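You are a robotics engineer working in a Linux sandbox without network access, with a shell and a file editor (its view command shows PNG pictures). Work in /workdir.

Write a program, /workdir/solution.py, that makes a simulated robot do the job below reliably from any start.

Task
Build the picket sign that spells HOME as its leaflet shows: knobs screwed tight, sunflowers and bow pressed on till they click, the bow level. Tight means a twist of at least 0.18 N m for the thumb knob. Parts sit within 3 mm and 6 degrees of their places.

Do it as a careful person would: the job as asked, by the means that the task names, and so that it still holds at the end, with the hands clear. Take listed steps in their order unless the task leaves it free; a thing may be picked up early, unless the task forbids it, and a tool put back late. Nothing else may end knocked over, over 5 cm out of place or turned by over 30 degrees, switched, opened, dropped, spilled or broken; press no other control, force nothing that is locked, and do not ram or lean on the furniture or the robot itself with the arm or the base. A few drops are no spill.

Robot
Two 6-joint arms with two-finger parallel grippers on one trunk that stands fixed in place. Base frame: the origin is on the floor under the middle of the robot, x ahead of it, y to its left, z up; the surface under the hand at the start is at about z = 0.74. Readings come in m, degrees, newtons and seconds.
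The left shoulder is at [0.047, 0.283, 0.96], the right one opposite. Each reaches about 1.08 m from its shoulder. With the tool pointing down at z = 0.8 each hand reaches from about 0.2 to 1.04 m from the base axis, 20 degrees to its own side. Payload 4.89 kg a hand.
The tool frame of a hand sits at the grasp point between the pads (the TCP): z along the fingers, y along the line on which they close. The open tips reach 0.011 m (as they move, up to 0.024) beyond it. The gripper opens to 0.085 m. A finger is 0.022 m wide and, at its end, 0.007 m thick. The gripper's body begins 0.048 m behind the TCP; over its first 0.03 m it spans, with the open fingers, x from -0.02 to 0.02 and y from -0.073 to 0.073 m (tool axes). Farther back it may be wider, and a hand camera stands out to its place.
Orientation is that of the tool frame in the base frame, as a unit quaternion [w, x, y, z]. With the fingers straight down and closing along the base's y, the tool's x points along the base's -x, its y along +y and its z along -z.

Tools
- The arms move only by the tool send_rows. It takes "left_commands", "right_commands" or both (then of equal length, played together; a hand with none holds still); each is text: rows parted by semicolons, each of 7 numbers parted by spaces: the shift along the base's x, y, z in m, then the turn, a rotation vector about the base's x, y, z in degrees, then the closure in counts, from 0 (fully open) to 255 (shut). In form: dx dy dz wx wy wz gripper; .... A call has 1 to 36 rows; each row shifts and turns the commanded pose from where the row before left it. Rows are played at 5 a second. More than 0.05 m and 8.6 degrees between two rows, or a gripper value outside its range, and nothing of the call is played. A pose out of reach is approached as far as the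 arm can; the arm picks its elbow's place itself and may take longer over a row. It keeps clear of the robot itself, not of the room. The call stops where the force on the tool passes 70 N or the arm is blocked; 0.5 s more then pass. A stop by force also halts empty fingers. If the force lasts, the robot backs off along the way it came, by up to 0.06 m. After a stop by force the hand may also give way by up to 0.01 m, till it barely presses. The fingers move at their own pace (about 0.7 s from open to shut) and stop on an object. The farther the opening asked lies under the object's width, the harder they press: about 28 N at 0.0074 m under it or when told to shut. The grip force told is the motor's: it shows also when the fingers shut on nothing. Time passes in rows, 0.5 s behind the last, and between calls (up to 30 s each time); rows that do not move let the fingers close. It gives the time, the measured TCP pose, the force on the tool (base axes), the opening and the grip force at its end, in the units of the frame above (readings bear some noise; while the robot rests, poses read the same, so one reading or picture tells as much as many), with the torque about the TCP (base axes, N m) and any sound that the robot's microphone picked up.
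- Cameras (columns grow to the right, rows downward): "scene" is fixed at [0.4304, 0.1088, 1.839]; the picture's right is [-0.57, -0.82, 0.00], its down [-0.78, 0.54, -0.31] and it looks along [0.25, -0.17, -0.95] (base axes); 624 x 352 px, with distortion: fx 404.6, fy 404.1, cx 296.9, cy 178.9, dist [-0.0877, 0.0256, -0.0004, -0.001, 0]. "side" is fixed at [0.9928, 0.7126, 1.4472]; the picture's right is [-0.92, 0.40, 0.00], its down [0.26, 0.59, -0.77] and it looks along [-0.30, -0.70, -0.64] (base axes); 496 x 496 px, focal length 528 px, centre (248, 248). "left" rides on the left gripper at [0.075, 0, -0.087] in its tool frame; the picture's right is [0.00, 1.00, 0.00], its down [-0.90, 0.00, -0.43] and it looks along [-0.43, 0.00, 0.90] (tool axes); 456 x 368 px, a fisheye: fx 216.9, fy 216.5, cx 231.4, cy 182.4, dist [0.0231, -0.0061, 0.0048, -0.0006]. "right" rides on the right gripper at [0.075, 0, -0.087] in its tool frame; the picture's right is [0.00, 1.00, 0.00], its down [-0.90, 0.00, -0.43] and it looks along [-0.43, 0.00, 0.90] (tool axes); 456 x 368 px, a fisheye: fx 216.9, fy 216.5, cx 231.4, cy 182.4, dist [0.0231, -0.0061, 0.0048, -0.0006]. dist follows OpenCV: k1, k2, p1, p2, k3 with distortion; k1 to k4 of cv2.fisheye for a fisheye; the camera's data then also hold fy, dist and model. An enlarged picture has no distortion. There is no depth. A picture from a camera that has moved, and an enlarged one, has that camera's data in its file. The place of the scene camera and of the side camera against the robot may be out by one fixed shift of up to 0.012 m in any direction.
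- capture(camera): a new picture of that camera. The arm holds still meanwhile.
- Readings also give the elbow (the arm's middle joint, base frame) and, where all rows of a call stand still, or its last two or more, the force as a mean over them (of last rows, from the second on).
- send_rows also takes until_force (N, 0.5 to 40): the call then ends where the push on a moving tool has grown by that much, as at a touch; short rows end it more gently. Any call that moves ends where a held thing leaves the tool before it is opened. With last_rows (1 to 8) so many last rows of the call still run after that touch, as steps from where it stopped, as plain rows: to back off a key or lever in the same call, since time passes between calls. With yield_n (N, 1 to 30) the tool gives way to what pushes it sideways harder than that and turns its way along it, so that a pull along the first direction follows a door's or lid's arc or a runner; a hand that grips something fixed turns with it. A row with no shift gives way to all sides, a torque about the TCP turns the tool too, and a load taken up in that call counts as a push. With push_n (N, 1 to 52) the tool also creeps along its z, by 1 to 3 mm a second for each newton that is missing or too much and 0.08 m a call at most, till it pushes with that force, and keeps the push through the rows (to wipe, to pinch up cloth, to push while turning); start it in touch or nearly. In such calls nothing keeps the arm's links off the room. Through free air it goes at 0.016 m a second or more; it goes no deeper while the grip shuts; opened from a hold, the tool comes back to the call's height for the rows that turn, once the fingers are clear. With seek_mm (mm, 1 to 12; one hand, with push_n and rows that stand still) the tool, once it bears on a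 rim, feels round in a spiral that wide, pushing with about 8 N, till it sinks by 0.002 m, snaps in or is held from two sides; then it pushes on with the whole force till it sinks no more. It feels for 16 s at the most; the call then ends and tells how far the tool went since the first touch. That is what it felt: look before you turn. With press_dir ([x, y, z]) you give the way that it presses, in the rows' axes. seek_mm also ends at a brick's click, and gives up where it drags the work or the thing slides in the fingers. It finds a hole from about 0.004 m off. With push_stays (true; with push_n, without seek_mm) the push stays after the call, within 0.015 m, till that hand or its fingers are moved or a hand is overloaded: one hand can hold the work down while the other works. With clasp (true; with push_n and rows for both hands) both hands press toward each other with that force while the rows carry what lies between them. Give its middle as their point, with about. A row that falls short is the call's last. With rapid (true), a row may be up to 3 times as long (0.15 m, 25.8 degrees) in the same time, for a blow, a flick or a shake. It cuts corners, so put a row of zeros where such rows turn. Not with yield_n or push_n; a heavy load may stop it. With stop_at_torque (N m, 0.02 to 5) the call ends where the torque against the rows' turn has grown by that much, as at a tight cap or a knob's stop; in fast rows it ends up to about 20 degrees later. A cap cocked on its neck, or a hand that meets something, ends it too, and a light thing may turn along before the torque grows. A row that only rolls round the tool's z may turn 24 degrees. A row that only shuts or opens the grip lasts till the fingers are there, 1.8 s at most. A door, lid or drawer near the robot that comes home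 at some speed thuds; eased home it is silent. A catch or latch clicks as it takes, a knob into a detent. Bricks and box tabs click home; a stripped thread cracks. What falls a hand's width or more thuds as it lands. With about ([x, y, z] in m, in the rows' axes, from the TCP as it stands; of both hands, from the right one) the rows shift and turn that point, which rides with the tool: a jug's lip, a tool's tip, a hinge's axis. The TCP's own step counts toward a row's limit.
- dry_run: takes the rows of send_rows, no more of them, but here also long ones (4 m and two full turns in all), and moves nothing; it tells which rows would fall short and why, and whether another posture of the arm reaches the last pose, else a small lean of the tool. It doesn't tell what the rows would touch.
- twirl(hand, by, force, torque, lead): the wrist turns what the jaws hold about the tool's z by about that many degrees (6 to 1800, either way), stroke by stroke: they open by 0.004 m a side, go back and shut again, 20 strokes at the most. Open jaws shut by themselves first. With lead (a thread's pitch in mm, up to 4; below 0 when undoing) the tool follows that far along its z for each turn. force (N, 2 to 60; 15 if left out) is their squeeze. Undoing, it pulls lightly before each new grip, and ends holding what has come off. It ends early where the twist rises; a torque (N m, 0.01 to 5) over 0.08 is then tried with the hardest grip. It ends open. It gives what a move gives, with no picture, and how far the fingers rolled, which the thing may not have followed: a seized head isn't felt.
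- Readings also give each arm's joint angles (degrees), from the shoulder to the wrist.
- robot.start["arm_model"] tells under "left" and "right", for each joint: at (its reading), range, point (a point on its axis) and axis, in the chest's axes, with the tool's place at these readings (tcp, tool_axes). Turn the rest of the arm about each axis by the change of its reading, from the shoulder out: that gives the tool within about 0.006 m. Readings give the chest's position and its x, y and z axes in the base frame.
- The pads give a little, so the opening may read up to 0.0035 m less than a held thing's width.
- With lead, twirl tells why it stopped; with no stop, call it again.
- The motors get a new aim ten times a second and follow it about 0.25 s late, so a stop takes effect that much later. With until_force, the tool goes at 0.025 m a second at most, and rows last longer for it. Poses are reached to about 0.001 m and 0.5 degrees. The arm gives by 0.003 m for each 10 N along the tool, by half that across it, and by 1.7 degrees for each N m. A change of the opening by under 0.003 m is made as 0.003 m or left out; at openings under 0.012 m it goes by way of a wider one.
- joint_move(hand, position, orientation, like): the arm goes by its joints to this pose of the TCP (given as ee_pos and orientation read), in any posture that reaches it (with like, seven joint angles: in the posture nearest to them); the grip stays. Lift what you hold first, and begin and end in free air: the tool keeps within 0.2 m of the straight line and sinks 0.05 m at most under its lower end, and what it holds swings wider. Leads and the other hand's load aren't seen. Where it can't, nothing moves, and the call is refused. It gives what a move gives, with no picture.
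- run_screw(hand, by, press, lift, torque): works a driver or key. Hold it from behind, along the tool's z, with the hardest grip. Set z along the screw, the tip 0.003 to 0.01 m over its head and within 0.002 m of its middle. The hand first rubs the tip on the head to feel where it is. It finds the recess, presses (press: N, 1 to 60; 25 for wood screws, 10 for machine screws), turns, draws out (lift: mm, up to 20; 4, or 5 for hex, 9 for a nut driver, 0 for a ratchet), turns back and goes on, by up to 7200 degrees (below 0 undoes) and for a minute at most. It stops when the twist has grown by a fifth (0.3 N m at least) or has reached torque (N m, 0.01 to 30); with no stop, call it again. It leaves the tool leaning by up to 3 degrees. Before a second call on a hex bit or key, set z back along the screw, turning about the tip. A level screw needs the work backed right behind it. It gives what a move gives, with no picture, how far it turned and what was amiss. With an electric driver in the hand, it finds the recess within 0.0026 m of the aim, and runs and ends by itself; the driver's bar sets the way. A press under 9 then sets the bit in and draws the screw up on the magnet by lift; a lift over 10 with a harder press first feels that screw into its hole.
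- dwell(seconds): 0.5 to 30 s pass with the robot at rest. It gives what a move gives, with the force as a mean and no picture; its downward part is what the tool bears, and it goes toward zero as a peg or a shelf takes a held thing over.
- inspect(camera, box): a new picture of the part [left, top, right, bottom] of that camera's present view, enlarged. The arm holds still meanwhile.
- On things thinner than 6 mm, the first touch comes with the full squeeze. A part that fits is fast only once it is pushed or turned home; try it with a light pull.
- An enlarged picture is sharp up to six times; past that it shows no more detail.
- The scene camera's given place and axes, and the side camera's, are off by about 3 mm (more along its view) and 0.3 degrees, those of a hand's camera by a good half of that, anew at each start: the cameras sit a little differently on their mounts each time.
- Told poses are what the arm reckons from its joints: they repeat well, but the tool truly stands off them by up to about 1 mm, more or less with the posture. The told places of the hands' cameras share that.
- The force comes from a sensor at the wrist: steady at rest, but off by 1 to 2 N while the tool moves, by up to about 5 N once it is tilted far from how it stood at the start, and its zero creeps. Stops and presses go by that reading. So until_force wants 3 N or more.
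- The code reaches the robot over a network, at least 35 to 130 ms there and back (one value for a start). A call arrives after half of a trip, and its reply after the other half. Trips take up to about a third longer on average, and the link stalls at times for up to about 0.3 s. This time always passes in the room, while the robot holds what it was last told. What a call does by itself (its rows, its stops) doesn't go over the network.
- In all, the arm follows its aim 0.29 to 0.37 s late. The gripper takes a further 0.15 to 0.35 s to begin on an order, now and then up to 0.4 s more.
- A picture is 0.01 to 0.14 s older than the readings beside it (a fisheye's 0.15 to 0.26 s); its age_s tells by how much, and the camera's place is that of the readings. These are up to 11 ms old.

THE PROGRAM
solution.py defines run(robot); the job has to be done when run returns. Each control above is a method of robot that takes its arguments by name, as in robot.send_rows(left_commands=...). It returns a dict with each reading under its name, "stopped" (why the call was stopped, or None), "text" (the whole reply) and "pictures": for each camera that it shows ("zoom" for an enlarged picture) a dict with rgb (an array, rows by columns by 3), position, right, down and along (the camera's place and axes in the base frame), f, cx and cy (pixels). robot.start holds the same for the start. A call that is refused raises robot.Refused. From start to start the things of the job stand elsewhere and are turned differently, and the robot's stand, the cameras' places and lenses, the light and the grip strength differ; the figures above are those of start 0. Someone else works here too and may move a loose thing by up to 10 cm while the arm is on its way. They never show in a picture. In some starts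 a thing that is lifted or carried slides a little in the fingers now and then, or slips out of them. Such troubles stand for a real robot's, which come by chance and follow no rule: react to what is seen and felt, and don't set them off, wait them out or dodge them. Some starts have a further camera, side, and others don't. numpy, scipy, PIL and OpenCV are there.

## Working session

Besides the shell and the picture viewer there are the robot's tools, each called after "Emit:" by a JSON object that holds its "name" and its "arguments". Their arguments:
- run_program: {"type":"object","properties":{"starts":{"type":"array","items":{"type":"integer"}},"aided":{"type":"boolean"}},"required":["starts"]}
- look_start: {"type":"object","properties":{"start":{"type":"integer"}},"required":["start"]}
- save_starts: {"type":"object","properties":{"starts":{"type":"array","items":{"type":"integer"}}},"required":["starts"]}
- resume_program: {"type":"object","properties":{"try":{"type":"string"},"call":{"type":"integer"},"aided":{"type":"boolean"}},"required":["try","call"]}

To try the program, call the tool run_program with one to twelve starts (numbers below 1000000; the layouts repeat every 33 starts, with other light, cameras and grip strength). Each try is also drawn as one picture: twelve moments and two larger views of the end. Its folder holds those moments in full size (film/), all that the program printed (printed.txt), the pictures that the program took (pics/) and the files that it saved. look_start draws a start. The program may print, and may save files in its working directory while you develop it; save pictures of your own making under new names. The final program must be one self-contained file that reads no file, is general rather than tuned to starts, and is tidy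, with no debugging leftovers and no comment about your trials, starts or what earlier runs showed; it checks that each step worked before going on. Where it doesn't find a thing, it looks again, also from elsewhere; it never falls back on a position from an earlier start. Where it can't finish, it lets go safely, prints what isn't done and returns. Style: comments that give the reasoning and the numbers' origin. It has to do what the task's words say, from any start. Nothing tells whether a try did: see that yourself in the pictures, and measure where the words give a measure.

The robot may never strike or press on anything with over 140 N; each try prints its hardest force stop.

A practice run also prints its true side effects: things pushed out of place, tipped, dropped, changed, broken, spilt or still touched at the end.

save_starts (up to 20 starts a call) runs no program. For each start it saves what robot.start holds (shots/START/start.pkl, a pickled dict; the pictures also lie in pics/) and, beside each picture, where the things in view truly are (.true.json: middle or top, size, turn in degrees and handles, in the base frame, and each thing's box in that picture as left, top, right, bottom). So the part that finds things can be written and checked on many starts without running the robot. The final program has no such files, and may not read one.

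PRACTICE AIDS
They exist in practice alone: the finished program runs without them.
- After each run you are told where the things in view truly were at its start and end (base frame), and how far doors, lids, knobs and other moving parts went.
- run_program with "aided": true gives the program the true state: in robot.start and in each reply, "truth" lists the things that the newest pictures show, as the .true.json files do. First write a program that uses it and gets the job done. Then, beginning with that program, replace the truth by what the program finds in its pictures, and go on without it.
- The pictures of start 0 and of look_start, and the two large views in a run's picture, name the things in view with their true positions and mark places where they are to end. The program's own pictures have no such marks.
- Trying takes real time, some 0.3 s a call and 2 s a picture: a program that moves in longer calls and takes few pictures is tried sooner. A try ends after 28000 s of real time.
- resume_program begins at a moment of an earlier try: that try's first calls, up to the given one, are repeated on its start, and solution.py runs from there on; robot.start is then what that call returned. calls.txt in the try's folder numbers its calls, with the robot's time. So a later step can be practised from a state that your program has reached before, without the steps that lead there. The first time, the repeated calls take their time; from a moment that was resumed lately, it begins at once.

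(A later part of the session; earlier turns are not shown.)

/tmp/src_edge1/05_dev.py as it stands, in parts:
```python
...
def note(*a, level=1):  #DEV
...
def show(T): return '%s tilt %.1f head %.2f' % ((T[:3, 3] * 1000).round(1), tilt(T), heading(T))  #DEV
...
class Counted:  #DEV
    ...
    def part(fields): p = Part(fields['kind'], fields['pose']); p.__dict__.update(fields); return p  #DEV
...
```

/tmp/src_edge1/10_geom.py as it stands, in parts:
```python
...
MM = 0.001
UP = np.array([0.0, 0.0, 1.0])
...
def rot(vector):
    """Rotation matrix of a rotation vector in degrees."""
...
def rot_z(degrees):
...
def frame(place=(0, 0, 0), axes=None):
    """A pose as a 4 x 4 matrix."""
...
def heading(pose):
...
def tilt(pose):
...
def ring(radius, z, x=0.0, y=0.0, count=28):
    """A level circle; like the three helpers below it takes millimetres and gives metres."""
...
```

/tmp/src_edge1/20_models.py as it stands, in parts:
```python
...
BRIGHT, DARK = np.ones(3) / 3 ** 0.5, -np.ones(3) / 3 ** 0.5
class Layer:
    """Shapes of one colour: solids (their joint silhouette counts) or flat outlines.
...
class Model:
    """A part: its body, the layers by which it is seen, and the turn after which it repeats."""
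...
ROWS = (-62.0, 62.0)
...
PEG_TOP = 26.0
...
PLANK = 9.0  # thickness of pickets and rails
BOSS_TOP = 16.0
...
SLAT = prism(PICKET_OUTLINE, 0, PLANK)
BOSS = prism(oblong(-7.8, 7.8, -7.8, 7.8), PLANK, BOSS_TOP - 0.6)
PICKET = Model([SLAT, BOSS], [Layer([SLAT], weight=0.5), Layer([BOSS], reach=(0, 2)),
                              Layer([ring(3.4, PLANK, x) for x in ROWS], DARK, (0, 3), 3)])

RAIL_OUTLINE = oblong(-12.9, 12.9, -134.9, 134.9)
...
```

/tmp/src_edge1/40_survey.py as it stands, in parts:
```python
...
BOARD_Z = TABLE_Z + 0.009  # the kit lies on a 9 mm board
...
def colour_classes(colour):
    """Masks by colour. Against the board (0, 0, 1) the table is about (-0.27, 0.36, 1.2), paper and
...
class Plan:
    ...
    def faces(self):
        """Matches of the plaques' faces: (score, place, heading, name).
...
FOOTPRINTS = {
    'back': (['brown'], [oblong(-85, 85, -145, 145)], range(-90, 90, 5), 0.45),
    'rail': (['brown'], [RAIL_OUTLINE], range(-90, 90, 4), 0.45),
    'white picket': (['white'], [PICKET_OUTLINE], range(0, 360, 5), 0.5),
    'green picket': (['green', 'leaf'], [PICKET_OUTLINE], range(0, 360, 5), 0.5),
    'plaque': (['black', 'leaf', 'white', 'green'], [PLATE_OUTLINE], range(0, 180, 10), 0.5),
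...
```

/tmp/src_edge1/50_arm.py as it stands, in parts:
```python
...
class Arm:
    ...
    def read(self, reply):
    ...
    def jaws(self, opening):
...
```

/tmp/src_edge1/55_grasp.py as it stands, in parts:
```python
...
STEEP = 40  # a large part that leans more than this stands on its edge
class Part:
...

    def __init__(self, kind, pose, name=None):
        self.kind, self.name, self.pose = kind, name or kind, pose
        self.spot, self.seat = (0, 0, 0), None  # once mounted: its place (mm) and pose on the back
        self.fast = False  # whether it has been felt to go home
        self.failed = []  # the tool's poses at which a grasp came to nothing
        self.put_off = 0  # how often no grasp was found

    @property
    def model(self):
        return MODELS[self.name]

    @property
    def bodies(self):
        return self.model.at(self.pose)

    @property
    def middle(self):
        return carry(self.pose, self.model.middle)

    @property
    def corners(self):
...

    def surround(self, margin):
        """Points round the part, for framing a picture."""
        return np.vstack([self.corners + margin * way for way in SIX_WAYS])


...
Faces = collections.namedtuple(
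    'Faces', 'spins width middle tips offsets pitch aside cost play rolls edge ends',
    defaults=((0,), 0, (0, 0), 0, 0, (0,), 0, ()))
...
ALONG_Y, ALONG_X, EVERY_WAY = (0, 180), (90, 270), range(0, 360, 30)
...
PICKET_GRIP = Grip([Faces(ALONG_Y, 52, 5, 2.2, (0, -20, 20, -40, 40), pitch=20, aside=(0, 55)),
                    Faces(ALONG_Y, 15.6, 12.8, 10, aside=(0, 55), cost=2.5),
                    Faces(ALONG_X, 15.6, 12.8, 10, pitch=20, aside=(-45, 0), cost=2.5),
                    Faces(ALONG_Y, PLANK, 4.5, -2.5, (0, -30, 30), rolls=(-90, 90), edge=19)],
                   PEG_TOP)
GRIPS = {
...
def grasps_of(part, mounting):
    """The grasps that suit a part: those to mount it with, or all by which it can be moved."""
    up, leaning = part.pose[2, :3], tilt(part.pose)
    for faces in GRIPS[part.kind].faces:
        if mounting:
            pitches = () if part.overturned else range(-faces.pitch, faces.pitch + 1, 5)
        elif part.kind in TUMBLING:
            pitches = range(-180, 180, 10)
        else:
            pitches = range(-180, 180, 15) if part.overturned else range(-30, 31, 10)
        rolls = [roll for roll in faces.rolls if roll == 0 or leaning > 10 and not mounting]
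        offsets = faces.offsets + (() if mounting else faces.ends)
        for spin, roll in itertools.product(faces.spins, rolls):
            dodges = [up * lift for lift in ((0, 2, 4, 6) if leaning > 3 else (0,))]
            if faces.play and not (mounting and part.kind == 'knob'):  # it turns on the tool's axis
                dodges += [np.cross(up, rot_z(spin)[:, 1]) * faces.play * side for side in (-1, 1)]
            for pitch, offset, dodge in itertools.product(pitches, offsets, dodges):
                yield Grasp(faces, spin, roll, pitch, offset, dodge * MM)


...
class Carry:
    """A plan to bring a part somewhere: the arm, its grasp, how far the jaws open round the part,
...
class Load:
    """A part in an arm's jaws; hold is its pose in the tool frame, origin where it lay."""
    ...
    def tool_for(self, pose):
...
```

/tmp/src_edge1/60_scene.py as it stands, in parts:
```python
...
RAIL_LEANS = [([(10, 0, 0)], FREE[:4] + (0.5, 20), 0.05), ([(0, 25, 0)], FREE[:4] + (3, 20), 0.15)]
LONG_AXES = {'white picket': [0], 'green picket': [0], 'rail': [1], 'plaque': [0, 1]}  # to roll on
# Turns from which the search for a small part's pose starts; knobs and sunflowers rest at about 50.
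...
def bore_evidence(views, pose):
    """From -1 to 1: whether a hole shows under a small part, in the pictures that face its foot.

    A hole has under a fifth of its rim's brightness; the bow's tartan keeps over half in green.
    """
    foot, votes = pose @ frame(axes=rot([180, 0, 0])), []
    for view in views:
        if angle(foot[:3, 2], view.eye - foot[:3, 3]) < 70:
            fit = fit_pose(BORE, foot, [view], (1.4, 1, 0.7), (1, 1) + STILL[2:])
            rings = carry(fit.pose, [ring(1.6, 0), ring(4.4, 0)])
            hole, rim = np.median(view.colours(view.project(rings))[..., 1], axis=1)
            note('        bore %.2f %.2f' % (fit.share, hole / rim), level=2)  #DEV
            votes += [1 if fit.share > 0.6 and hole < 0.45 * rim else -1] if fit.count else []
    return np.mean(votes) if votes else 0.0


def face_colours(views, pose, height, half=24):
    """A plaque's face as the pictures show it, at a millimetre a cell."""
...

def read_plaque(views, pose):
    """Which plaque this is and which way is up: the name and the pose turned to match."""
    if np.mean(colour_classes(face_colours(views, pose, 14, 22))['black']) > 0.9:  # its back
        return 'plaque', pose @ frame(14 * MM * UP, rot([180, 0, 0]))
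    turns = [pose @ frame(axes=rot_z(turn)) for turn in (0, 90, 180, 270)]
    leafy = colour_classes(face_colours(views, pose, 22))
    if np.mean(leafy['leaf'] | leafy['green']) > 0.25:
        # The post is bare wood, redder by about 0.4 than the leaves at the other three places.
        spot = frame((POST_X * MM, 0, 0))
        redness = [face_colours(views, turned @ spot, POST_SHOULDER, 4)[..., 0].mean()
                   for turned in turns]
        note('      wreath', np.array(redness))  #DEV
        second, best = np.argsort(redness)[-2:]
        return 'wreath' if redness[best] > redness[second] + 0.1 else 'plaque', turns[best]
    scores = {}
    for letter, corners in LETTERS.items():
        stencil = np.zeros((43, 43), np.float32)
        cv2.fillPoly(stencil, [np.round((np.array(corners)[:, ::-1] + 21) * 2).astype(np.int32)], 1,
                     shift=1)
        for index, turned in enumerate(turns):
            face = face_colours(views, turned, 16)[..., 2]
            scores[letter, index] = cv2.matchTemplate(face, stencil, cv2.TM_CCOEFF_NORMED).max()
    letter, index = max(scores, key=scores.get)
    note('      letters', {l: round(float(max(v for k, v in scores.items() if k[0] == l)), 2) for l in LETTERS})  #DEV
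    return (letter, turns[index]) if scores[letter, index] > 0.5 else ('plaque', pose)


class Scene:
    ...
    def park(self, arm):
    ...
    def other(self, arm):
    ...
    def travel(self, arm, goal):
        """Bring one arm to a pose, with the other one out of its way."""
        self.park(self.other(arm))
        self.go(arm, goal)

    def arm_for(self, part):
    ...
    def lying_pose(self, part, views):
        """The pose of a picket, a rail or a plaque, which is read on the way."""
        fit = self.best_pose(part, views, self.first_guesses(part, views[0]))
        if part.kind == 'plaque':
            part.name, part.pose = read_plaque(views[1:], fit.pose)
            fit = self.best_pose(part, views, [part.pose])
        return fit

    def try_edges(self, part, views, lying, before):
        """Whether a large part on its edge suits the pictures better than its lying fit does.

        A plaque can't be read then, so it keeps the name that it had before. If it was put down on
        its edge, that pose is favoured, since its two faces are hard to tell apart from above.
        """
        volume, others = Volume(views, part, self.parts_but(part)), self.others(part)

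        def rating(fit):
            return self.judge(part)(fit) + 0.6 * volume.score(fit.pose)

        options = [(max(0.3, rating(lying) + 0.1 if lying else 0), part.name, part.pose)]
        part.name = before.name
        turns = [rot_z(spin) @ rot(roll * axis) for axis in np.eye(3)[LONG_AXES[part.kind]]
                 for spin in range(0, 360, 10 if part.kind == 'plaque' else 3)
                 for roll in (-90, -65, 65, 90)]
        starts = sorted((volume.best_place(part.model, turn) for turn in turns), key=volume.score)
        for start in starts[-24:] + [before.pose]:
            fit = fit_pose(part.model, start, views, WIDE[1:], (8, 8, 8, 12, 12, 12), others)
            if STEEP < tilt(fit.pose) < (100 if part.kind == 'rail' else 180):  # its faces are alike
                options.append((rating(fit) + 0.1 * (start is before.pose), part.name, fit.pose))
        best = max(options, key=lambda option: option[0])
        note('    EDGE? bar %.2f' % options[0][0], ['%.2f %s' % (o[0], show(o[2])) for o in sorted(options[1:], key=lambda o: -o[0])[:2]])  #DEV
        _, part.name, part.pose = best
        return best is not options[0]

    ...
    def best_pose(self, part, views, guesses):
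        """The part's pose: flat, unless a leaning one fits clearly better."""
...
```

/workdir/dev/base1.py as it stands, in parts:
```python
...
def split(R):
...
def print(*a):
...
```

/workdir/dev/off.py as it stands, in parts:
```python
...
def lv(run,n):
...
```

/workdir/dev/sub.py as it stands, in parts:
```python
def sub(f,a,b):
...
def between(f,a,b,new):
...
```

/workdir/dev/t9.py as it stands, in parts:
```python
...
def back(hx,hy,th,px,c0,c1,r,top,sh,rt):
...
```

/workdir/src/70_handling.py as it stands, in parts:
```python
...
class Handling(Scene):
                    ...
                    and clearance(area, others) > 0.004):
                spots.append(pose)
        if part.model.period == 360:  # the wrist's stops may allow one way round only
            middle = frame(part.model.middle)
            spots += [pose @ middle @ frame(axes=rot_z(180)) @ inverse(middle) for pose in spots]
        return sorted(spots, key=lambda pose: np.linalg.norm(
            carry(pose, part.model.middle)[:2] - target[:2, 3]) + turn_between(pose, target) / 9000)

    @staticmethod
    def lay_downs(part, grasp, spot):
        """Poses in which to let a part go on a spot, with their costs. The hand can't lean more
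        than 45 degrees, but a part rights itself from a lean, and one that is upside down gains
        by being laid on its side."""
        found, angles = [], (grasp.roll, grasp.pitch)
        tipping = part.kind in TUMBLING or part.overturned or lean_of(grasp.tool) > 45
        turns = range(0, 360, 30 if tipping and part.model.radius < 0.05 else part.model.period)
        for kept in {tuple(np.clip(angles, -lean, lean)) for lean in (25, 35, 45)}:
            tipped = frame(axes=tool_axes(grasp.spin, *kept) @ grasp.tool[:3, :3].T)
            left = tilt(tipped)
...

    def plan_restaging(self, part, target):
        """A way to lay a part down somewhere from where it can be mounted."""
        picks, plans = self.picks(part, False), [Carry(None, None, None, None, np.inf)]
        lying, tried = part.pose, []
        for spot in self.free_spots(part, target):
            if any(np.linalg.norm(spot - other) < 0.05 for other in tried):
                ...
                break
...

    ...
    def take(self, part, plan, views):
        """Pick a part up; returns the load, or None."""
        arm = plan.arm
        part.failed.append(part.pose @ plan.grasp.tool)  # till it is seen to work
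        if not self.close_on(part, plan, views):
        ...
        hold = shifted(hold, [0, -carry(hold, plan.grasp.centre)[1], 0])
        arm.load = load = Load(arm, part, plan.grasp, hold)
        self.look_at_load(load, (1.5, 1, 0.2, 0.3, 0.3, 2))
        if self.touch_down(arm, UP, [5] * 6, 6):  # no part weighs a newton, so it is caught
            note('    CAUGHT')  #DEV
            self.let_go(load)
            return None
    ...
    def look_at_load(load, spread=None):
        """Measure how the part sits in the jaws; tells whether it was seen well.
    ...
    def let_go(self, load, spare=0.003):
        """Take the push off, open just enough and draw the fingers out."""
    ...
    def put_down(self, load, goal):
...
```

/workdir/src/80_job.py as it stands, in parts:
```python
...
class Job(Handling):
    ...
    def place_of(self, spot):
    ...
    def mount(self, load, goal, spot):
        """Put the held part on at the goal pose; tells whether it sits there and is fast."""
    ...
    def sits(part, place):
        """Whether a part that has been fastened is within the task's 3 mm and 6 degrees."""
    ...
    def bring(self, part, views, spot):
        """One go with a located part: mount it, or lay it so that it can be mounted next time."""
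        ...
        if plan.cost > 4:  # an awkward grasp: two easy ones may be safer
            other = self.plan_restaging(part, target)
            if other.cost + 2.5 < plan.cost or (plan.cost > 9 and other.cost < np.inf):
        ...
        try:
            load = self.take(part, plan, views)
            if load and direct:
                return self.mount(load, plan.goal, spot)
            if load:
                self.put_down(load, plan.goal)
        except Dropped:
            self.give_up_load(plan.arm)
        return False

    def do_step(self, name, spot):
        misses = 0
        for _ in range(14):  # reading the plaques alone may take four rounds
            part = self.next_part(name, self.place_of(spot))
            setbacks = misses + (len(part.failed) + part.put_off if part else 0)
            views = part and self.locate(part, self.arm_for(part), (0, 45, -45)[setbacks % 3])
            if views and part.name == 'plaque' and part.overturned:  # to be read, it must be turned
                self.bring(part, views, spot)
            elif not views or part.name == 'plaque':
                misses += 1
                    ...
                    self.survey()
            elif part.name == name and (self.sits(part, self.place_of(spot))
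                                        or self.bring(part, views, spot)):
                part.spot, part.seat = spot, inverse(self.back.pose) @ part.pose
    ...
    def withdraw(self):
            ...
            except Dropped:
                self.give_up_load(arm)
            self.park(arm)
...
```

```bash
cd /workdir; cat src/50_arm.py; sed -n 1,110p src/40_survey.py
```

```text
# ---------------------------------------------------------------- one arm with its camera

DOWN = np.diag([-1.0, 1.0, -1.0])  # fingers down, closing along y, camera on the robot's side
FULL_OPENING = 0.085
LEFT_THE_TOOL = 'left the tool'  # the robot's words for a thing that has slipped out
LINK_ROOM = 0.07  # the wrist's housing stands about 0.06 m out from the forearm's line
STRAIGHT = 0.9945  # the arm's stretch with the elbow still bent by 12 degrees

# stretch: 1 for a straight arm; bearing: the first joint's turn; twist: the last one's; out and
# low: how far to its side and how far down the forearm's end reaches.
Posture = collections.namedtuple('Posture', 'stretch bearing twist out low')


class Dropped(Exception):
    """The carried part has left the jaws."""


def lean_and_spin(axes):
    """A tool orientation as a lean (rotation vector) after a spin about the vertical."""
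    lean = swing(-UP, axes[:, 2])
    return lean, heading(rot(lean).T @ axes @ DOWN)


def rows_through(poses):
    return [np.r_[b[:3, 3] - a[:3, 3], rotvec(b[:3, :3] @ a[:3, :3].T)]
            for a, b in zip(poses, poses[1:])]


class Arm:
    def __init__(self, robot, side):
        self.robot, self.side, self.sense = robot, side, 1 if side == 'left' else -1
        self.load, self.heard = None, ''
        start = robot.start
        self.read(start)
        self.closure = 0
        self.tint, self.level = None, 0  # the board's colour, and its brightness in a whole picture
        self.lens = start['pictures'][side]
        model = start['arm_model'][side]
        chest = frame(start['chest position'], np.array(start['chest axes']).T)
        self.base = carry(chest, model['point'][0])
        axes = np.array([self.lens[name] for name in ('right', 'down', 'along')], float).T
        self.mount = inverse(self.pose) @ frame(self.lens['position'],
                                                Rotation.from_matrix(axes).as_matrix())
        # Till the room has been seen, no link goes farther out than the shoulder already stands.
        self.bound = self.sense * self.base[1] + LINK_ROOM

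    def read(self, reply):
        w, x, y, z = reply[self.side + '_orientation']
        axes = Rotation.from_quat([x, y, z, w]).as_matrix()
        self.pose = frame(reply[self.side + '_ee_pos'], axes)
        self.force = np.array(reply.get(self.side + '_mean force', reply[self.side + '_ft_force']))
        self.heard += str(reply.get('heard') or '')
        self.torque = np.array(reply[self.side + '_ft_torque'])  #DEV
        self.opening = reply[self.side + '_width']
        self.reply = reply
        note('   ', self.side[0], reply['time_s'], (self.pose[:3, 3] * 1000).round(1), 'f', self.force.round(1), 'tq', self.torque, 'w', self.opening, extras(reply) or '', level=2)  #DEV
        return reply

    def posture(self, pose):
        """The arm's shape with the tool at a pose.

        From the arm's model: 0.242 m from the wrist to the TCP, wrist links of 0.1 and 0.134 m,
        and 0.817 m of upper arm and forearm.
        """
        wrist = pose[:3, 3] - 0.242 * pose[:3, 2] - self.base
        aside = np.arcsin(min(1.0, 0.134 / np.hypot(*wrist[:2])))
        bearing = np.arctan2(wrist[1], wrist[0]) + self.sense * aside
        across = np.array([-np.sin(bearing), np.cos(bearing), 0.0])
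        link = unit(np.cross(pose[:3, 2], across))
        span = wrist - 0.1 * link
        span -= across * (span @ across)
        return Posture(stretch=np.linalg.norm(span) / 0.817, bearing=np.degrees(bearing),
                       twist=np.degrees(np.arctan2(-link @ pose[:3, 1], -link @ pose[:3, 0])),
                       out=self.sense * (self.base + span)[1] + LINK_ROOM,
                       low=(self.base + span)[2] - LINK_ROOM)

    def reaches(self, pose, planning=True):
        """Within reach, with the wrist off its stops at 175 degrees and the forearm off the wall
        and the kit. A plan leaves a little to spare for the corrections that follow."""
        arm, used = self.posture(pose), not planning
        return (0.25 < arm.stretch < STRAIGHT + 0.004 * used and abs(arm.twist) < 168 + 6 * used
                and arm.out <= self.bound + 0.003 * used and arm.low > TABLE_Z + 0.07 - 0.01 * used)

    def nearest(self, pose):
        """The pose, drawn in from the end of the arm's reach and from the wall as far as needed."""
        for _ in range(200):
            arm = self.posture(pose)
            if arm.stretch > STRAIGHT:
                pose = shifted(pose, -0.003 * rot_z(arm.bearing)[:, 0])
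            elif arm.out > self.bound:
                pose = shifted(pose, [0, -0.003 * self.sense, 0])
            else:
                break
        return pose

    def path(self, start, goal, step=0.045):
        """Poses on the straight way, spinning the way round that the wrist's stops allow."""
        ends = []
        for pose in (start, goal):
            lean, spin = lean_and_spin(pose[:3, :3])
            arm = self.posture(pose)
            spin += 360 * round((arm.twist + arm.bearing - spin) / 360)
            ends.append(np.r_[pose[:3, 3], lean, spin])
        change = ends[1] - ends[0]
        turn = np.linalg.norm(change[3:6]) + abs(change[6])
        count = int(np.ceil(max(np.linalg.norm(change[:3]) / step, turn / 8.2, 1e-6)))
        stations = ends[0] + change * np.linspace(0, 1, count + 1)[:, None]
        return [frame(s[:3], rot(s[3:6]) @ rot_z(s[6]) @ DOWN) for s in stations]

    def commands(self, rows):
        """Rows of six numbers with the present closure, as the robot takes them."""
        return {self.side + '_commands': '; '.join(
            ' '.join(f'{value:.5f}' for value in row) + f' {self.closure}' for row in rows)}

    def play(self, rows, **options):
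        """Send rows; returns why they stopped, if so."""
        for first in range(0, len(rows), 36):
            self.read(self.robot.send_rows(**self.commands(rows[first:first + 36]), **options))
            stopped = self.reply['stopped'] or ''
            if 'out of reach' in self.reply['text']: note('    FELL SHORT', [l for l in self.reply['text'].split('\n') if 'out of reach' in l])  #DEV
            # Jaws that have shut by 5 mm more are empty, even before the robot says so.
            if self.load and (LEFT_THE_TOOL in stopped or self.opening < self.load.width - 0.005):
                raise Dropped
            if stopped:
                return stopped
        return ''

    def move(self, *goals, step=0.045, rest=2, **options):
        """Go through poses; the still rows at the end let the arm and its pictures catch up."""
        rows = [row for start, goal in zip((self.pose,) + goals, goals)
                for row in rows_through(self.path(start, goal, step))]
        return self.play(rows + [np.zeros(6)] * rest, **options)

    def strides(self, *goals):
        """The same way in long rows, for a dry run."""
        legs = [self.path(start, goal, 1) for start, goal in zip((self.pose,) + goals, goals)]
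        return [row for leg in legs for row in rows_through(leg[:-1:7] + leg[-1:])]

    def settle(self, goal):
        """The joints move in steps of about 1 mm at the tool, so try again if it lands far off."""
        for _ in range(4):
            self.move(goal, rest=1)
            if (np.linalg.norm((self.pose - goal)[:2, 3]) < 0.5 * MM
                    and np.linalg.norm(rotvec(self.pose[:3, :3] @ goal[:3, :3].T)) < 0.3):
                break

    def slide(self, shift, step=0.03, rest=0, **options):
        """Shift the commanded pose, so that a press keeps its force and the aim its correction."""
        count = max(1, int(np.ceil(np.linalg.norm(shift) / step)))
        row = np.r_[np.asarray(shift, float) / count, 0, 0, 0]
        return self.play([row] * count + [np.zeros(6)] * rest, **options)

    def wait(self, rows, **options):
        return self.play([np.zeros(6)] * rows, **options)

    def aim_jaws(self, opening):
        self.closure = int(np.clip(round(255 * (1 - opening / FULL_OPENING)), 0, 255))

    def jaws(self, opening):
        self.aim_jaws(opening)
        self.wait(2)

    def picture(self, points=None):
        """A whole picture, or an enlarged one that takes in the points (six times at most)."""
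        if points is None:
            shot = self.robot.capture(camera=self.side)['pictures'][self.side]
        else:
            whole = View(self.lens, self.pose, self.mount, self.opening)
            size = np.array(whole.rgb.shape[1::-1])
            # Beyond 150 px from the middle an undistorted picture would get too coarse.
            pixels = np.clip(whole.project(points), whole.centre - 150, whole.centre + 150)
            middle = (pixels.min(0) + pixels.max(0)) / 2
            half = max(np.ptp(pixels, axis=0).max() / 2, size[0] / 14)
            box = np.r_[np.maximum(middle - half, 0), np.minimum(middle + half, size - 1)]
            reply = self.robot.inspect(camera=self.side, box=[int(value) for value in box])
            shot = reply['pictures']['zoom']
        view = View(shot, self.pose, self.mount, self.opening)
        self.tint = self.tint or board_tint(view)
        if points is None:
            view.paint, self.level = paint(view, self.tint, 0)
        else:  # with no board in view, a dark part may pass for it; shade takes a quarter at most
            view.paint = paint(view, self.tint, 0.75 * self.level)[0]
        if self.load:
            self.load.part.pose = self.load.pose
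        view.load = self.load.part.bodies if self.load else []
        keep(self, shot, view)  #DEV
        return view


# ---------------------------------------------------------------- finding things by colour

TABLE_Z = 0.74  # the told height of the surface
BOARD_Z = TABLE_Z + 0.009  # the kit lies on a 9 mm board
FACE_Z = BOARD_Z + 0.014  # the back's face; most parts have their top within 3 mm of this height


def chroma(rgb):
    """Logarithms of red and of blue over green; the 6 keeps noise in the dark from having a hue."""
    logs = np.log(rgb + 6)
    return logs[..., 0] - logs[..., 1], logs[..., 2] - logs[..., 1]


def board_tint(view):
    """The board's chroma in a camera; all colours are judged against it, which undoes the cast.

    It is the tan that lies right below the camera: farther out the floor has nearly the same.
    """
    steps = np.linspace(-0.15, 0.15, 60)
    pixels = view.project(grid(view.eye[0] + steps, view.eye[1] + 2 * steps, BOARD_Z))
    rgb = view.colours(pixels, 1)[view.inside(pixels)]
    red, blue = chroma(rgb)
    tan = (red > 0.05) & (red < 0.35) & (blue < -0.15) & (blue > -0.55) & (rgb[:, 1] > 70)
    lean = red + 0.57 * blue  # higher on the darker wood of the back and the rails
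    tan &= lean < np.percentile(lean[tan], 20) + 0.05
    return np.median(red[tan]), np.median(blue[tan])


def paint(view, tint, dimmest):
    """Per pixel: red, blue and brightness against the board's; and the board's brightness."""
    rgb = cv2.GaussianBlur(view.rgb, (0, 0), 0.8)
    red, blue = chroma(rgb)
    red, blue, light = red - tint[0], blue - tint[1], rgb.mean(2)
    glaring = rgb.min(2) > 232  # clipped to a hueless white, which only paint and paper reach
    red[glaring], blue[glaring] = -0.15, 0.22
    board = (np.hypot(red, blue) < 0.07) & (light > 50)
    table = (np.hypot(red + 0.27, blue - 0.36) < 0.09) & (light > 60)
    levels = np.r_[light[board], light[table] / 1.2]
    level = max(dimmest, np.median(levels) if len(levels) > 500 else 140)
    return np.dstack([red, blue, light / level]), level


def colour_classes(colour):
    """Masks by colour. Against the board (0, 0, 1) the table is about (-0.27, 0.36, 1.2), paper and
    white paint (-0.15, 0.2, 1.5), green paint (-0.29, 0.1, 1.1), the back and rails (0.1, 0.06,
    0.7), black parts (-0.16, 0.3, 0.2 to 0.8 with their sheen) and petals (0.2, -0.7, 0.9)."""
    red, blue, light = np.moveaxis(colour, -1, 0)
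    bluish = (blue - red > 0.535) & (blue > 0.25)
    greenish = (red < -0.17) & (blue + 1.3 * red <= -0.08) & ((blue > -0.03) | (red < -0.26))
    grey = (blue > 0.1) & (red < -0.05) & ~bluish & ~greenish
    return {
        'table': bluish & (light > 0.5),
        'board': (np.hypot(red, blue) < 0.09) & (light > 0.6),
        'white': grey & (light > 0.95),
        'paper': grey & (light > 0.95) & (blue - red < 0.48),
        'green': greenish & (light > 0.5),
        'leaf': greenish & (blue < 0.1) & (red < -0.33),
        'brown': (red + 0.57 * blue > 0.06) & (red > 0.025) & (blue < 0.2) & (light < 1.25),
        'black': (grey & (light < 0.85)) | ((light < 0.5) & (blue > 0.08) & (red < 0.05)),
        'yellow': (blue < -0.2) & (red > -0.2),  # in sunlight the petals' red clips
        'red': (red > 0.12) & (blue > 0.12) & (red + blue > 0.36),
    }


class Plan:
    """A top view of a patch of the table, pieced together from pictures and sorted by colour.

    With a room, sight lines that meet the leaflet or pass the table's edge are left out.
    """

    def __init__(self, views, low, high, cell, height=FACE_Z, room=None):
        self.low, self.cell, self.height = np.asarray(low, float), cell, height
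        xs, ys = (np.arange(a, b, cell) for a, b in zip(low, high))
        points = grid(xs, ys, height)
        self.colour = colour = np.zeros(points.shape, np.float32)
        best = np.full(points.shape[:2], 0.45)  # cosine of the flattest sight line still used
        for view in views:
            pixels = view.project(points)
            rays = view.eye - points
            steep = rays[..., 2] / np.linalg.norm(rays, axis=2)
            ground = points - rays * (height - TABLE_Z) / rays[..., 2:]
            coarse = ground[::3, ::3]
            hiding = view.gripper + view.load + (room.leaflet if room else [])
            hidden = view.blocked(coarse.reshape(-1, 3), hiding, 1, 3 * MM)
            hidden = np.kron(hidden.reshape(coarse.shape[:2]), np.ones((3, 3), bool))
            use = view.inside(pixels) & ~hidden[:len(xs), :len(ys)] & (steep > best)
            if room:
                use &= within(room.table, ground, 0.003)
            if view.fisheye is not None:  # the lens's rim is dark
                use &= np.linalg.norm(pixels - view.centre, axis=2) < 0.97 * view.focal[0]
            colour[use] = cv2.remap(view.paint, pixels.astype(np.float32), None,
                                    cv2.INTER_LINEAR)[use]
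            best[use] = steep[use]
        self.seen = best > 0.45
        self.masks = {name: mask & self.seen for name, mask in colour_classes(colour).items()}
        self.open = self.seen.copy()

    def cells(self, points):
        """OpenCV drawing coordinates of world points."""
        cells = (np.asarray(points)[:, :2] - self.low) / self.cell
        return np.round(cells[:, ::-1]).astype(np.int32)

    def world(self, cells):
        return np.asarray(cells, float).reshape(-1, 2)[:, ::-1] * self.cell + self.low

    def area(self, points, grow=0.0):
        """The mask of the points' convex hull, grown (or shrunk) by so many metres."""
        mask = np.zeros(self.seen.shape, np.uint8)
```

```bash
cd /workdir; cp -r src /tmp/src_before_flip; grep -n "FOOTPRINTS = " -A16 src/40_survey.py; cat dev/off.py; cat > /tmp/t7.py <<'EOF'
exec(open('/workdir/dev/off.py').read())
import glob,re
rows=[]
for f in sorted(glob.glob('/workdir/runs/04[01]*/log.txt')+glob.glob('/workdir/runs/027*/log.txt')):
    run=f.split('/')[-2]
    for l in open(f):
        m=re.match(r'  located (\w+ picket) \[(.*?)\] tilt ([\d.]+) head ([-\d.]+) share ([\d.]+) views (\d+) *$',l)
        if not m or float(m.group(3))>5: continue
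        pose=frame(np.array(m.group(2).split(),float)*MM,rot_z(float(m.group(4))))
        n=int(m.group(6)); r=[]
        for k in (0,1,2):
            try: v=lv(run,n+k)
            except Exception as e: r=None; break
            c=face_colours([v],pose,BOSS_TOP,3)
            cl=colour_classes(c)
            own=np.any([cl[x] for x in FOOTPRINTS[m.group(1)][0]],0).mean()
            r.append((round(float(own),2),np.median(c,axis=(0,1)).round(2).tolist()))
        if r: rows.append((run,n,m.group(1),r))
print(len(rows))
for row in rows:
    if max(x[0] for x in row[3])>0.1: print(row)
for kind in ('white picket','green picket'):
    a=np.array([x[1] for row in rows for x in row[3][1:] if row[2]==kind and row[0]!='041_start142'])
    print(kind,np.percentile(a,[0,5,50,95,100],axis=0).T)
EOF
python3 /tmp/t7.py
```

```text
236:FOOTPRINTS = {
237-    'back': (['brown'], [oblong(-85, 85, -145, 145)], range(-90, 90, 5), 0.45),
238-    'rail': (['brown'], [RAIL_OUTLINE], range(-90, 90, 4), 0.45),
239-    'white picket': (['white'], [PICKET_OUTLINE], range(0, 360, 5), 0.5),
240-    'green picket': (['green', 'leaf'], [PICKET_OUTLINE], range(0, 360, 5), 0.5),
241-    'plaque': (['black', 'leaf', 'white', 'green'], [PLATE_OUTLINE], range(0, 180, 10), 0.5),
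242-    'sunflower': (['yellow', 'leaf'], [disc(17), disc(9)], [0], 0.4),
243-    'bow': (['red'], [oblong(-7, 7, -23, 23)], range(0, 180, 10), 0.22),
244-    'knob': (['black'], [disc(14)], [0], 0.28),
245-}
246-SIGN_COLOURS = ['brown', 'white', 'green', 'black', 'leaf', 'yellow', 'red']
247-# The large kinds are searched first, since their holes and shadows could pass for small parts.
248-KIT = {'back': 1, 'rail': 2, 'white picket': 2, 'green picket': 2, 'plaque': 4, 'sunflower': 4,
249-       'bow': 1, 'knob': 4}
250-TOPS = {'back': 0, 'rail': 6, 'white picket': 6, 'green picket': 6, 'plaque': 14, 'sunflower': 14,
251-        'bow': 14, 'knob': 14}  # how far (mm) a kind's origin usually lies under the plan
252-REACHED = (0.2, -0.95), (1.35, 0.95)  # corners of the region that the two hands can look at
# offline: whole program + helpers; job(run,'09') rebuilds the Job of a checkpoint without a robot
import glob,json,sys,time,pickle,base64
exec(''.join(open(f).read() for f in sorted(glob.glob('/workdir/src/*.py'))))
_t=open('/workdir/dev/vis.py').read().split('\n'); exec('\n'.join(_t[2:]))
def note(*a,level=1):
    if level==1 and VERB: print(*a)
VERB=True
class _R:
    n=0; Refused=KeyError
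    def dry_run(s,**k): return {'text':''}
    def __init__(s): s.start=pickle.load(open('/workdir/shots/0/start.pkl','rb'))
def job(run,name):
    v=VERB; j=restore(_R(),base64.b64encode(open('/workdir/runs/%s/state_%s.pkl'%(run,name),'rb').read()),Job); return j
_lv=lv
def lv(run,n):
    v=_lv(run,n); v.load=[]; return v
141
('027_start81', 54, 'green picket', [(0.0, [-0.09000000357627869, 0.03999999910593033, 1.3200000524520874]), (0.29, [-0.15000000596046448, 0.05000000074505806, 1.1699999570846558]), (0.0, [-0.0, 0.009999999776482582, 1.3899999856948853])])
('040_start133', 42, 'white picket', [(1.0, [-0.1599999964237213, 0.1599999964237213, 1.3700000047683716]), (0.0, [-0.07000000029802322, 0.019999999552965164, 1.149999976158142]), (0.0, [0.029999999329447746, -0.03999999910593033, 1.100000023841858])])
('040_start134', 85, 'green picket', [(0.0, [-0.10000000149011612, 0.07999999821186066, 1.4600000381469727]), (0.22, [-0.15000000596046448, 0.10000000149011612, 1.2100000381469727]), (0.0, [0.019999999552965164, -0.019999999552965164, 1.1100000143051147])])
('040_start136', 54, 'green picket', [(0.29, [-0.15000000596046448, 0.05000000074505806, 1.3200000524520874]), (0.0, [-0.10999999940395355, 0.05000000074505806, 1.2200000286102295]), (0.0, [0.009999999776482582, -0.009999999776482582, 1.2200000286102295])])
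('040_start136', 60, 'green picket', [(0.94, [-0.1899999976158142, 0.05000000074505806, 1.350000023841858]), (0.14, [-0.11999999731779099, 0.03999999910593033, 1.2899999618530273]), (0.0, [-0.0, 0.0, 1.1399999856948853])])
('040_start138', 73, 'green picket', [(0.0, [-0.11999999731779099, 0.05999999865889549, 1.409999966621399]), (0.14, [-0.11999999731779099, 0.07999999821186066, 1.2000000476837158]), (0.0, [-0.03999999910593033, 0.019999999552965164, 1.4299999475479126])])
('041_start142', 45, 'green picket', [(1.0, [-0.28999999165534973, 0.10000000149011612, 1.1100000143051147]), (1.0, [-0.2800000011920929, 0.07999999821186066, 1.0499999523162842]), (1.0, [-0.3100000023841858, 0.09000000357627869, 0.9599999785423279])])
('041_start142', 61, 'green picket', [(1.0, [-0.28999999165534973, 0.10000000149011612, 1.090000033378601]), (1.0, [-0.28999999165534973, 0.09000000357627869, 1.0299999713897705]), (1.0, [-0.30000001192092896, 0.10000000149011612, 1.0700000524520874])])
('041_start142', 77, 'green picket', [(1.0, [-0.28999999165534973, 0.10000000149011612, 1.090000033378601]), (1.0, [-0.28999999165534973, 0.09000000357627869, 1.0299999713897705]), (1.0, [-0.30000001192092896, 0.10000000149011612, 1.059999942779541])])
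('041_start142', 92, 'green picket', [(1.0, [-0.2800000011920929, 0.10000000149011612, 1.0700000524520874]), (1.0, [-0.2800000011920929, 0.09000000357627869, 1.0399999618530273]), (1.0, [-0.28999999165534973, 0.10000000149011612, 1.0399999618530273])])
('041_start142', 108, 'green picket', [(1.0, [-0.28999999165534973, 0.10000000149011612, 1.090000033378601]), (1.0, [-0.2800000011920929, 0.09000000357627869, 1.0299999713897705]), (1.0, [-0.30000001192092896, 0.10000000149011612, 1.059999942779541])])
('041_start142', 124, 'green picket', [(1.0, [-0.28999999165534973, 0.10000000149011612, 1.090000033378601]), (1.0, [-0.28999999165534973, 0.09000000357627869, 1.0299999713897705]), (1.0, [-0.30000001192092896, 0.10000000149011612, 1.059999942779541])])
('041_start142', 140, 'green picket', [(1.0, [-0.28999999165534973, 0.10000000149011612, 1.100000023841858]), (1.0, [-0.28999999165534973, 0.09000000357627869, 1.0299999713897705]), (1.0, [-0.30000001192092896, 0.10000000149011612, 1.059999942779541])])
('041_start142', 156, 'green picket', [(1.0, [-0.28999999165534973, 0.10000000149011612, 1.090000033378601]), (1.0, [-0.2800000011920929, 0.09000000357627869, 1.0299999713897705]), (1.0, [-0.30000001192092896, 0.10000000149011612, 1.0700000524520874])])
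('041_start142', 172, 'green picket', [(1.0, [-0.28999999165534973, 0.10000000149011612, 1.090000033378601]), (1.0, [-0.28999999165534973, 0.07999999821186066, 1.0299999713897705]), (1.0, [-0.30000001192092896, 0.10000000149011612, 1.059999942779541])])
('041_start142', 188, 'green picket', [(1.0, [-0.28999999165534973, 0.10000000149011612, 1.090000033378601]), (1.0, [-0.28999999165534973, 0.09000000357627869, 1.0299999713897705]), (1.0, [-0.30000001192092896, 0.10000000149011612, 1.0700000524520874])])
('041_start142', 204, 'green picket', [(1.0, [-0.28999999165534973, 0.10000000149011612, 1.090000033378601]), (1.0, [-0.28999999165534973, 0.07999999821186066, 1.0299999713897705]), (1.0, [-0.30000001192092896, 0.10000000149011612, 1.0700000524520874])])
('041_start142', 220, 'green picket', [(1.0, [-0.28999999165534973, 0.10000000149011612, 1.100000023841858]), (1.0, [-0.28999999165534973, 0.09000000357627869, 1.0299999713897705]), (1.0, [-0.30000001192092896, 0.10000000149011612, 1.059999942779541])])
white picket [[-0.07   -0.01    0.01    0.03    0.04  ]
 [-0.05   -0.05   -0.02    0.03    0.03  ]
 [ 0.82    0.9885  1.14    1.2415  1.43  ]]
green picket [[-0.16   -0.12   -0.03    0.      0.02  ]
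 [-0.02    0.      0.04    0.07    0.16  ]
 [ 1.09    1.1475  1.24    1.43    1.53  ]]
```

```bash
cd /workdir; cat > /tmp/e1.py <<'EOF'
exec(open('/workdir/dev/sub.py').read())
sub('src/20_models.py','''PICKET = Model([SLAT, BOSS], [Layer([SLAT], weight=0.5), Layer([BOSS], reach=(0, 2)),
                              Layer([ring(3.4, PLANK, x) for x in ROWS], DARK, (0, 3), 3)])''',
'''PICKET = Model([SLAT, BOSS], [Layer([SLAT], weight=0.5),
                              Layer([BOSS], reach=(0, 2), hidden_by=[SLAT]),
                              Layer([ring(3.4, PLANK, x) for x in ROWS], DARK, (0, 3), 3)])''')
sub('src/55_grasp.py','''    def surround(self, margin):''','''    @property
    def face_down(self):
        """Whether it is a picket that one hand can't turn face up."""
        return self.model is PICKET and tilt(self.pose) > 130

    def surround(self, margin):''')
sub('src/55_grasp.py','''                    Faces(ALONG_Y, PLANK, 4.5, -2.5, (0, -30, 30), rolls=(-90, 90), edge=19)],
                   PEG_TOP)''','''                    Faces(ALONG_Y, PLANK, 4.5, -2.5, (0, -30, 30, -72, 72), rolls=(-90, 90),
                          edge=19)], PEG_TOP)''')
sub('src/55_grasp.py','''        else:
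            pitches = range(-180, 180, 15) if part.overturned else range(-30, 31, 10)
''','''        elif part.overturned or part.face_down:
            pitches = range(-180, 180, 15)
        else:
            pitches = range(-30, 31, 10)
''')
sub('src/60_scene.py','''def read_plaque(views, pose):''','''def lacks_boss(views, kind, pose):
    """Whether most pictures show a picket's own paint where its bare boss should be."""
    tops = [colour_classes(face_colours([view], pose, BOSS_TOP, 3)) for view in views]
    return np.median([top[FOOTPRINTS[kind][0][0]].mean() for top in tops]) > 0.8


def read_plaque(views, pose):''')
sub('src/60_scene.py','''            fit = self.best_pose(part, views, [part.pose])
        return fit
''','''            fit = self.best_pose(part, views, [part.pose])
        elif part.model is PICKET and lacks_boss(views, part.kind, fit.pose):
            fit = self.best_pose(part, views, [fit.pose @ frame(PLANK * MM * UP, HALF_ROLL)])
        return fit
''')
sub('src/60_scene.py','''pose @ frame(14 * MM * UP, rot([180, 0, 0]))''','''pose @ frame(14 * MM * UP, HALF_ROLL)''')
sub('src/60_scene.py','''pose @ frame(axes=rot([180, 0, 0])), []''','''pose @ frame(axes=HALF_ROLL), []''')
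sub('src/60_scene.py','''LONG_AXES = {''','''HALF_ROLL = rot([180, 0, 0])
LONG_AXES = {''')
sub('src/60_scene.py','''            if STEEP < tilt(fit.pose) < (100 if part.kind == 'rail' else 180):  # its faces are alike
''','''            # A rail's faces are alike, so one that leans over the other way is among the rest.
            if STEEP < tilt(fit.pose) < (100 if part.kind == 'rail' else 180):
''')
sub('src/60_scene.py','''        """Bring one arm to a pose, with the other one out of its way."""
        self.park(self.other(arm))
''','''        """Bring one arm to a pose, with the other one out of its way unless it offers a part."""
        if not self.other(arm).load:
            self.park(self.other(arm))
''')
sub('src/70_handling.py','''    def plan_restaging(self, part, target):
        """A way to lay a part down somewhere from where it can be mounted."""
        picks, plans = self.picks(part, False), [Carry(None, None, None, None, np.inf)]
        lying, tried = part.pose, []
''','''    def plan_restaging(self, part, picks, target):
        """A way to lay a part down somewhere from where it can be mounted."""
        plans, lying, tried = [Carry(None, None, None, None, np.inf)], part.pose, []
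''')
sub('src/70_handling.py','''        """Pick a part up; returns the load, or None."""
        arm = plan.arm
''','''        """Pick a part up, or take it over from the other hand; returns the load, or None."""
        arm, giver = plan.arm, self.other(plan.arm)
''')
sub('src/70_handling.py','''        arm.load = load = Load(arm, part, plan.grasp, hold)
''','''        arm.load = load = Load(arm, part, plan.grasp, hold)
        if giver.load:
            self.let_go(giver.load, 0.008)
            self.park(giver)
''')
sub('src/70_handling.py','''    @staticmethod
    def give_up_load(arm):
        """After a slip: the part lies somewhere below the hand."""
        load, arm.load = arm.load, None
        note('    DROPPED at', show(load.pose), arm.reply['time_s'])  #DEV
        load.part.pose = frame(np.r_[load.pose[:2, 3], BOARD_Z], rot_z(heading(load.pose)))
        arm.jaws(load.width + 0.004)
''','''    def turn_over(self, part, views, target):
        """Lay a picket face up. One hand can't lean far enough for that, so it holds the picket by
        its edges over the back, rolled by 45 degrees. The other takes it across its thickness,
        rolls it on by 90 degrees and lays it down."""
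        giver, edges = self.arm_for(part), PICKET_GRIP.faces[0]
        picks = [(cost, arm, grasp) for cost, arm, grasp in self.picks(part, False)
                 if arm is giver and grasp.faces is edges]
        # At this height the lower fingers pass 40 mm over the pegs.
        offers = [(0, frame(self.back.pose[:3, 3] + 0.1 * UP,
                            rot([135 * giver.sense, 0, 0]) @ rot_z(turn))) for turn in (0, 180)]
        plan = self.plan(part, picks, lambda grasp: offers)
        note('  plan TURN OVER', plan.grasp and (plan.grasp.name, plan.grasp.pitch, plan.cost, show(plan.goal)))  #DEV
        load = plan.cost < np.inf and self.take(part, plan, views)
        if not load:
            part.put_off += 1
            return
        self.travel(giver, load.tool_for(plan.goal))
        self.look_at_load(load)
        # The grippers are 40 mm thick along the picket; 30 mm more keep them apart.
        picks = [(cost, arm, grasp) for cost, arm, grasp in self.picks(part, False)
                 if arm is not giver and grasp.roll and grasp.pitch == 0
                 and abs(grasp.centre[0] - plan.grasp.centre[0]) > 0.069]
        plan = self.plan_restaging(part, picks, target)
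        note('  plan TAKE OVER', plan.grasp and (plan.grasp.name, plan.grasp.pitch, plan.cost, show(plan.goal)))  #DEV
        taken = plan.cost < np.inf and self.take(part, plan, [])
        if taken:
            self.put_down(taken, plan.goal)
        elif giver.load:
            self.put_down(load, load.origin)

    def give_up_loads(self):
        """After a slip: the part lies somewhere below the hand."""
        for arm in self.arms:
            load, arm.load = arm.load, None
            if load:
                note('    DROPPED at', show(load.pose), arm.reply['time_s'])  #DEV
                load.part.pose = frame(np.r_[load.pose[:2, 3], BOARD_Z], rot_z(heading(load.pose)))
                arm.jaws(load.width + 0.004)
''')
sub('src/80_job.py','''            other = self.plan_restaging(part, target)''','''            other = self.plan_restaging(part, self.picks(part, False), target)''')
between('src/80_job.py','''        try:
            load = self.take(part, plan, views)''','''    def do_step(''','''        load = self.take(part, plan, views)
        if load and not direct:
            self.put_down(load, plan.goal)
        return load and direct and self.mount(load, plan.goal, spot)

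    def have_a_go(self, part, views, spot):
        """Tells whether the part is mounted now. One that slips out is left for the next round."""
        try:
            if part.face_down:
                self.turn_over(part, views, self.place_of(spot))
            elif self.sits(part, self.place_of(spot)) or self.bring(part, views, spot):
                return True
        except Dropped:
            self.give_up_loads()
        return False

''')
sub('src/80_job.py','''                self.bring(part, views, spot)
            elif not views''','''                self.have_a_go(part, views, spot)
            elif not views''')
sub('src/80_job.py','''            elif part.name == name and (self.sits(part, self.place_of(spot))
                                        or self.bring(part, views, spot)):''','''            elif part.name == name and self.have_a_go(part, views, spot):''')
sub('src/80_job.py','''                self.give_up_load(arm)''','''                self.give_up_loads()''')
EOF
cat dev/sub.py; python3 /tmp/e1.py; grep -n "def bring" -A52 src/80_job.py; grep -n "give_up_load\|plan_restaging" src/*.py dev/*.py; grep -n " 20[5-9]\.\| 21[0-5]\." runs/041_start142/calls.txt | cut -c1-140; cat build.py; cat dev/mkdrop.py
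```

```text
def sub(f,a,b):
    f='/workdir/src/'+f if '/' not in f else f
    t=open(f).read(); assert t.count(a)==1,(f,t.count(a),a); open(f,'w').write(t.replace(a,b))
def between(f,a,b,new):
    f='/workdir/src/'+f if '/' not in f else f
    t=open(f).read(); assert t.count(a)==1,(f,t.count(a),a); i=t.index(a); j=t.index(b,i+1) if b else len(t)
    open(f,'w').write(t[:i]+new+t[j:])
264:    def bring(self, part, views, spot):
265-        """One go with a located part: mount it, or lay it so that it can be mounted next time."""
266-        target = self.place_of(spot)
267-        plan = self.plan_mounting(part, target)
268-        direct = True
269-        if plan.cost > 4:  # an awkward grasp: two easy ones may be safer
270-            other = self.plan_restaging(part, self.picks(part, False), target)
271-            if other.cost + 2.5 < plan.cost or (plan.cost > 9 and other.cost < np.inf):
272-                plan, direct = other, False
273-        if plan.cost == np.inf:  # it may be easier once its neighbours are gone, or seen anew
274-            note('  NO PLAN')  #DEV
275-            part.put_off += 1
276-            return False
277-        note('  plan', 'direct' if direct else 'RESTAGE', plan.arm.side, plan.grasp.name, 'pitch', plan.grasp.pitch, 'open %.0f' % (plan.opening * 1000), 'cost %.1f' % plan.cost, 'goal', show(plan.goal))  #DEV
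278-        load = self.take(part, plan, views)
279-        if load and not direct:
280-            self.put_down(load, plan.goal)
281-        return load and direct and self.mount(load, plan.goal, spot)
282-
283-    def have_a_go(self, part, views, spot):
284-        """Tells whether the part is mounted now. One that slips out is left for the next round."""
285-        try:
286-            if part.face_down:
287-                self.turn_over(part, views, self.place_of(spot))
288-            elif self.sits(part, self.place_of(spot)) or self.bring(part, views, spot):
289-                return True
290-        except Dropped:
291-            self.give_up_loads()
292-        return False
293-
294-    def do_step(self, name, spot):
295-        misses = 0
296-        for _ in range(14):  # reading the plaques alone may take four rounds
297-            part = self.next_part(name, self.place_of(spot))
298-            setbacks = misses + (len(part.failed) + part.put_off if part else 0)
299-            views = part and self.locate(part, self.arm_for(part), (0, 45, -45)[setbacks % 3])
300-            if views and part.name == 'plaque' and part.overturned:  # to be read, it must be turned
301-                self.have_a_go(part, views, spot)
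302-            elif not views or part.name == 'plaque':
303-                misses += 1
304-                note('  MISS', misses)  #DEV
305-                if part is None and misses > 3:
306-                    raise Unfinished(f"the {name} wasn't found")
307-                if part is None or misses % 2 == 0:
308-                    self.survey()
309-            elif part.name == name and self.have_a_go(part, views, spot):
310-                part.spot, part.seat = spot, inverse(self.back.pose) @ part.pose
311-                self.loose.remove(part)
312-                self.mounted.append(part)
313-                return
314-        raise Unfinished(f"the {name} didn't go on")
315-
316-    def steps_left(self):
src/70_handling.py:163:    def plan_restaging(self, part, picks, target):
src/70_handling.py:346:        plan = self.plan_restaging(part, picks, target)
src/70_handling.py:354:    def give_up_loads(self):
src/80_job.py:270:            other = self.plan_restaging(part, self.picks(part, False), target)
src/80_job.py:291:            self.give_up_loads()
src/80_job.py:363:                self.give_up_loads()
dev/redo.py:20:        t=time.time(); tell(j.plan_mounting(p,j.place_of(a[3])),p); t1=time.time(); tell(j.plan_restaging(p,j.place_of(a[3])),p); print('    t %.1f %.1f'%(t1-t,time.time()-t1))
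dev/t.py:7:    for f in (j.plan_mounting,j.plan_restaging):
dev/t.py:11:        part.pose=plan.goal; plan=j.plan_restaging(part,j.place_of(spot))
dev/x_flip.py:42:            except Dropped: job.give_up_load(plan.arm)
154:154 206.6 s send_rows
155:155 208.9 s send_rows
156:156 210.8 s send_rows
157:157 215.5 s send_rows
158:158 215.6 s capture
import glob,sys,base64,pickle
final='final' in sys.argv
extra=[a for a in sys.argv[1:] if a.endswith('.py')]
t=''.join(open(f).read() for f in sorted(glob.glob('/workdir/src/*.py'))+extra)
for a in sys.argv[1:]:
    if a.endswith('.pkl'):
        b=open(a,'rb').read(); t=t.replace('STATE = None  #DEV','STATE = %r  #DEV'%base64.b64encode(b)); print('resume at call',pickle.loads(b)['n'])
if final: t=''.join(l for l in t.splitlines(True) if not l.rstrip().endswith('#DEV'))
open('/workdir/solution.py','w').write(t); compile(t,'s','exec'); print(len(t.splitlines()),'lines')
import sys
k, off, stop = int(sys.argv[1]), eval(sys.argv[2]), int(sys.argv[3])
open('/workdir/dev/x_one.py','w').write('''

# practice only: let go of one part over the sign
_put_on, _DONE = Job.put_on, set()
def put_on(self, load, host, seat):
    k, arm = len(self.mounted), load.arm
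    if k == %d and k not in _DONE:
        _DONE.add(k)
        tool = load.tool_for(host.pose @ seat)
        self.travel(arm, shifted(tool, np.array(%r) * MM))
        note('    TEST DROP')
        arm.load = None
        arm.jaws(load.width + 0.003)
        arm.load = load
        raise Dropped
    return _put_on(self, load, host, seat)
Job.put_on = put_on
STOP = %d
''' % (k, off, stop))
```

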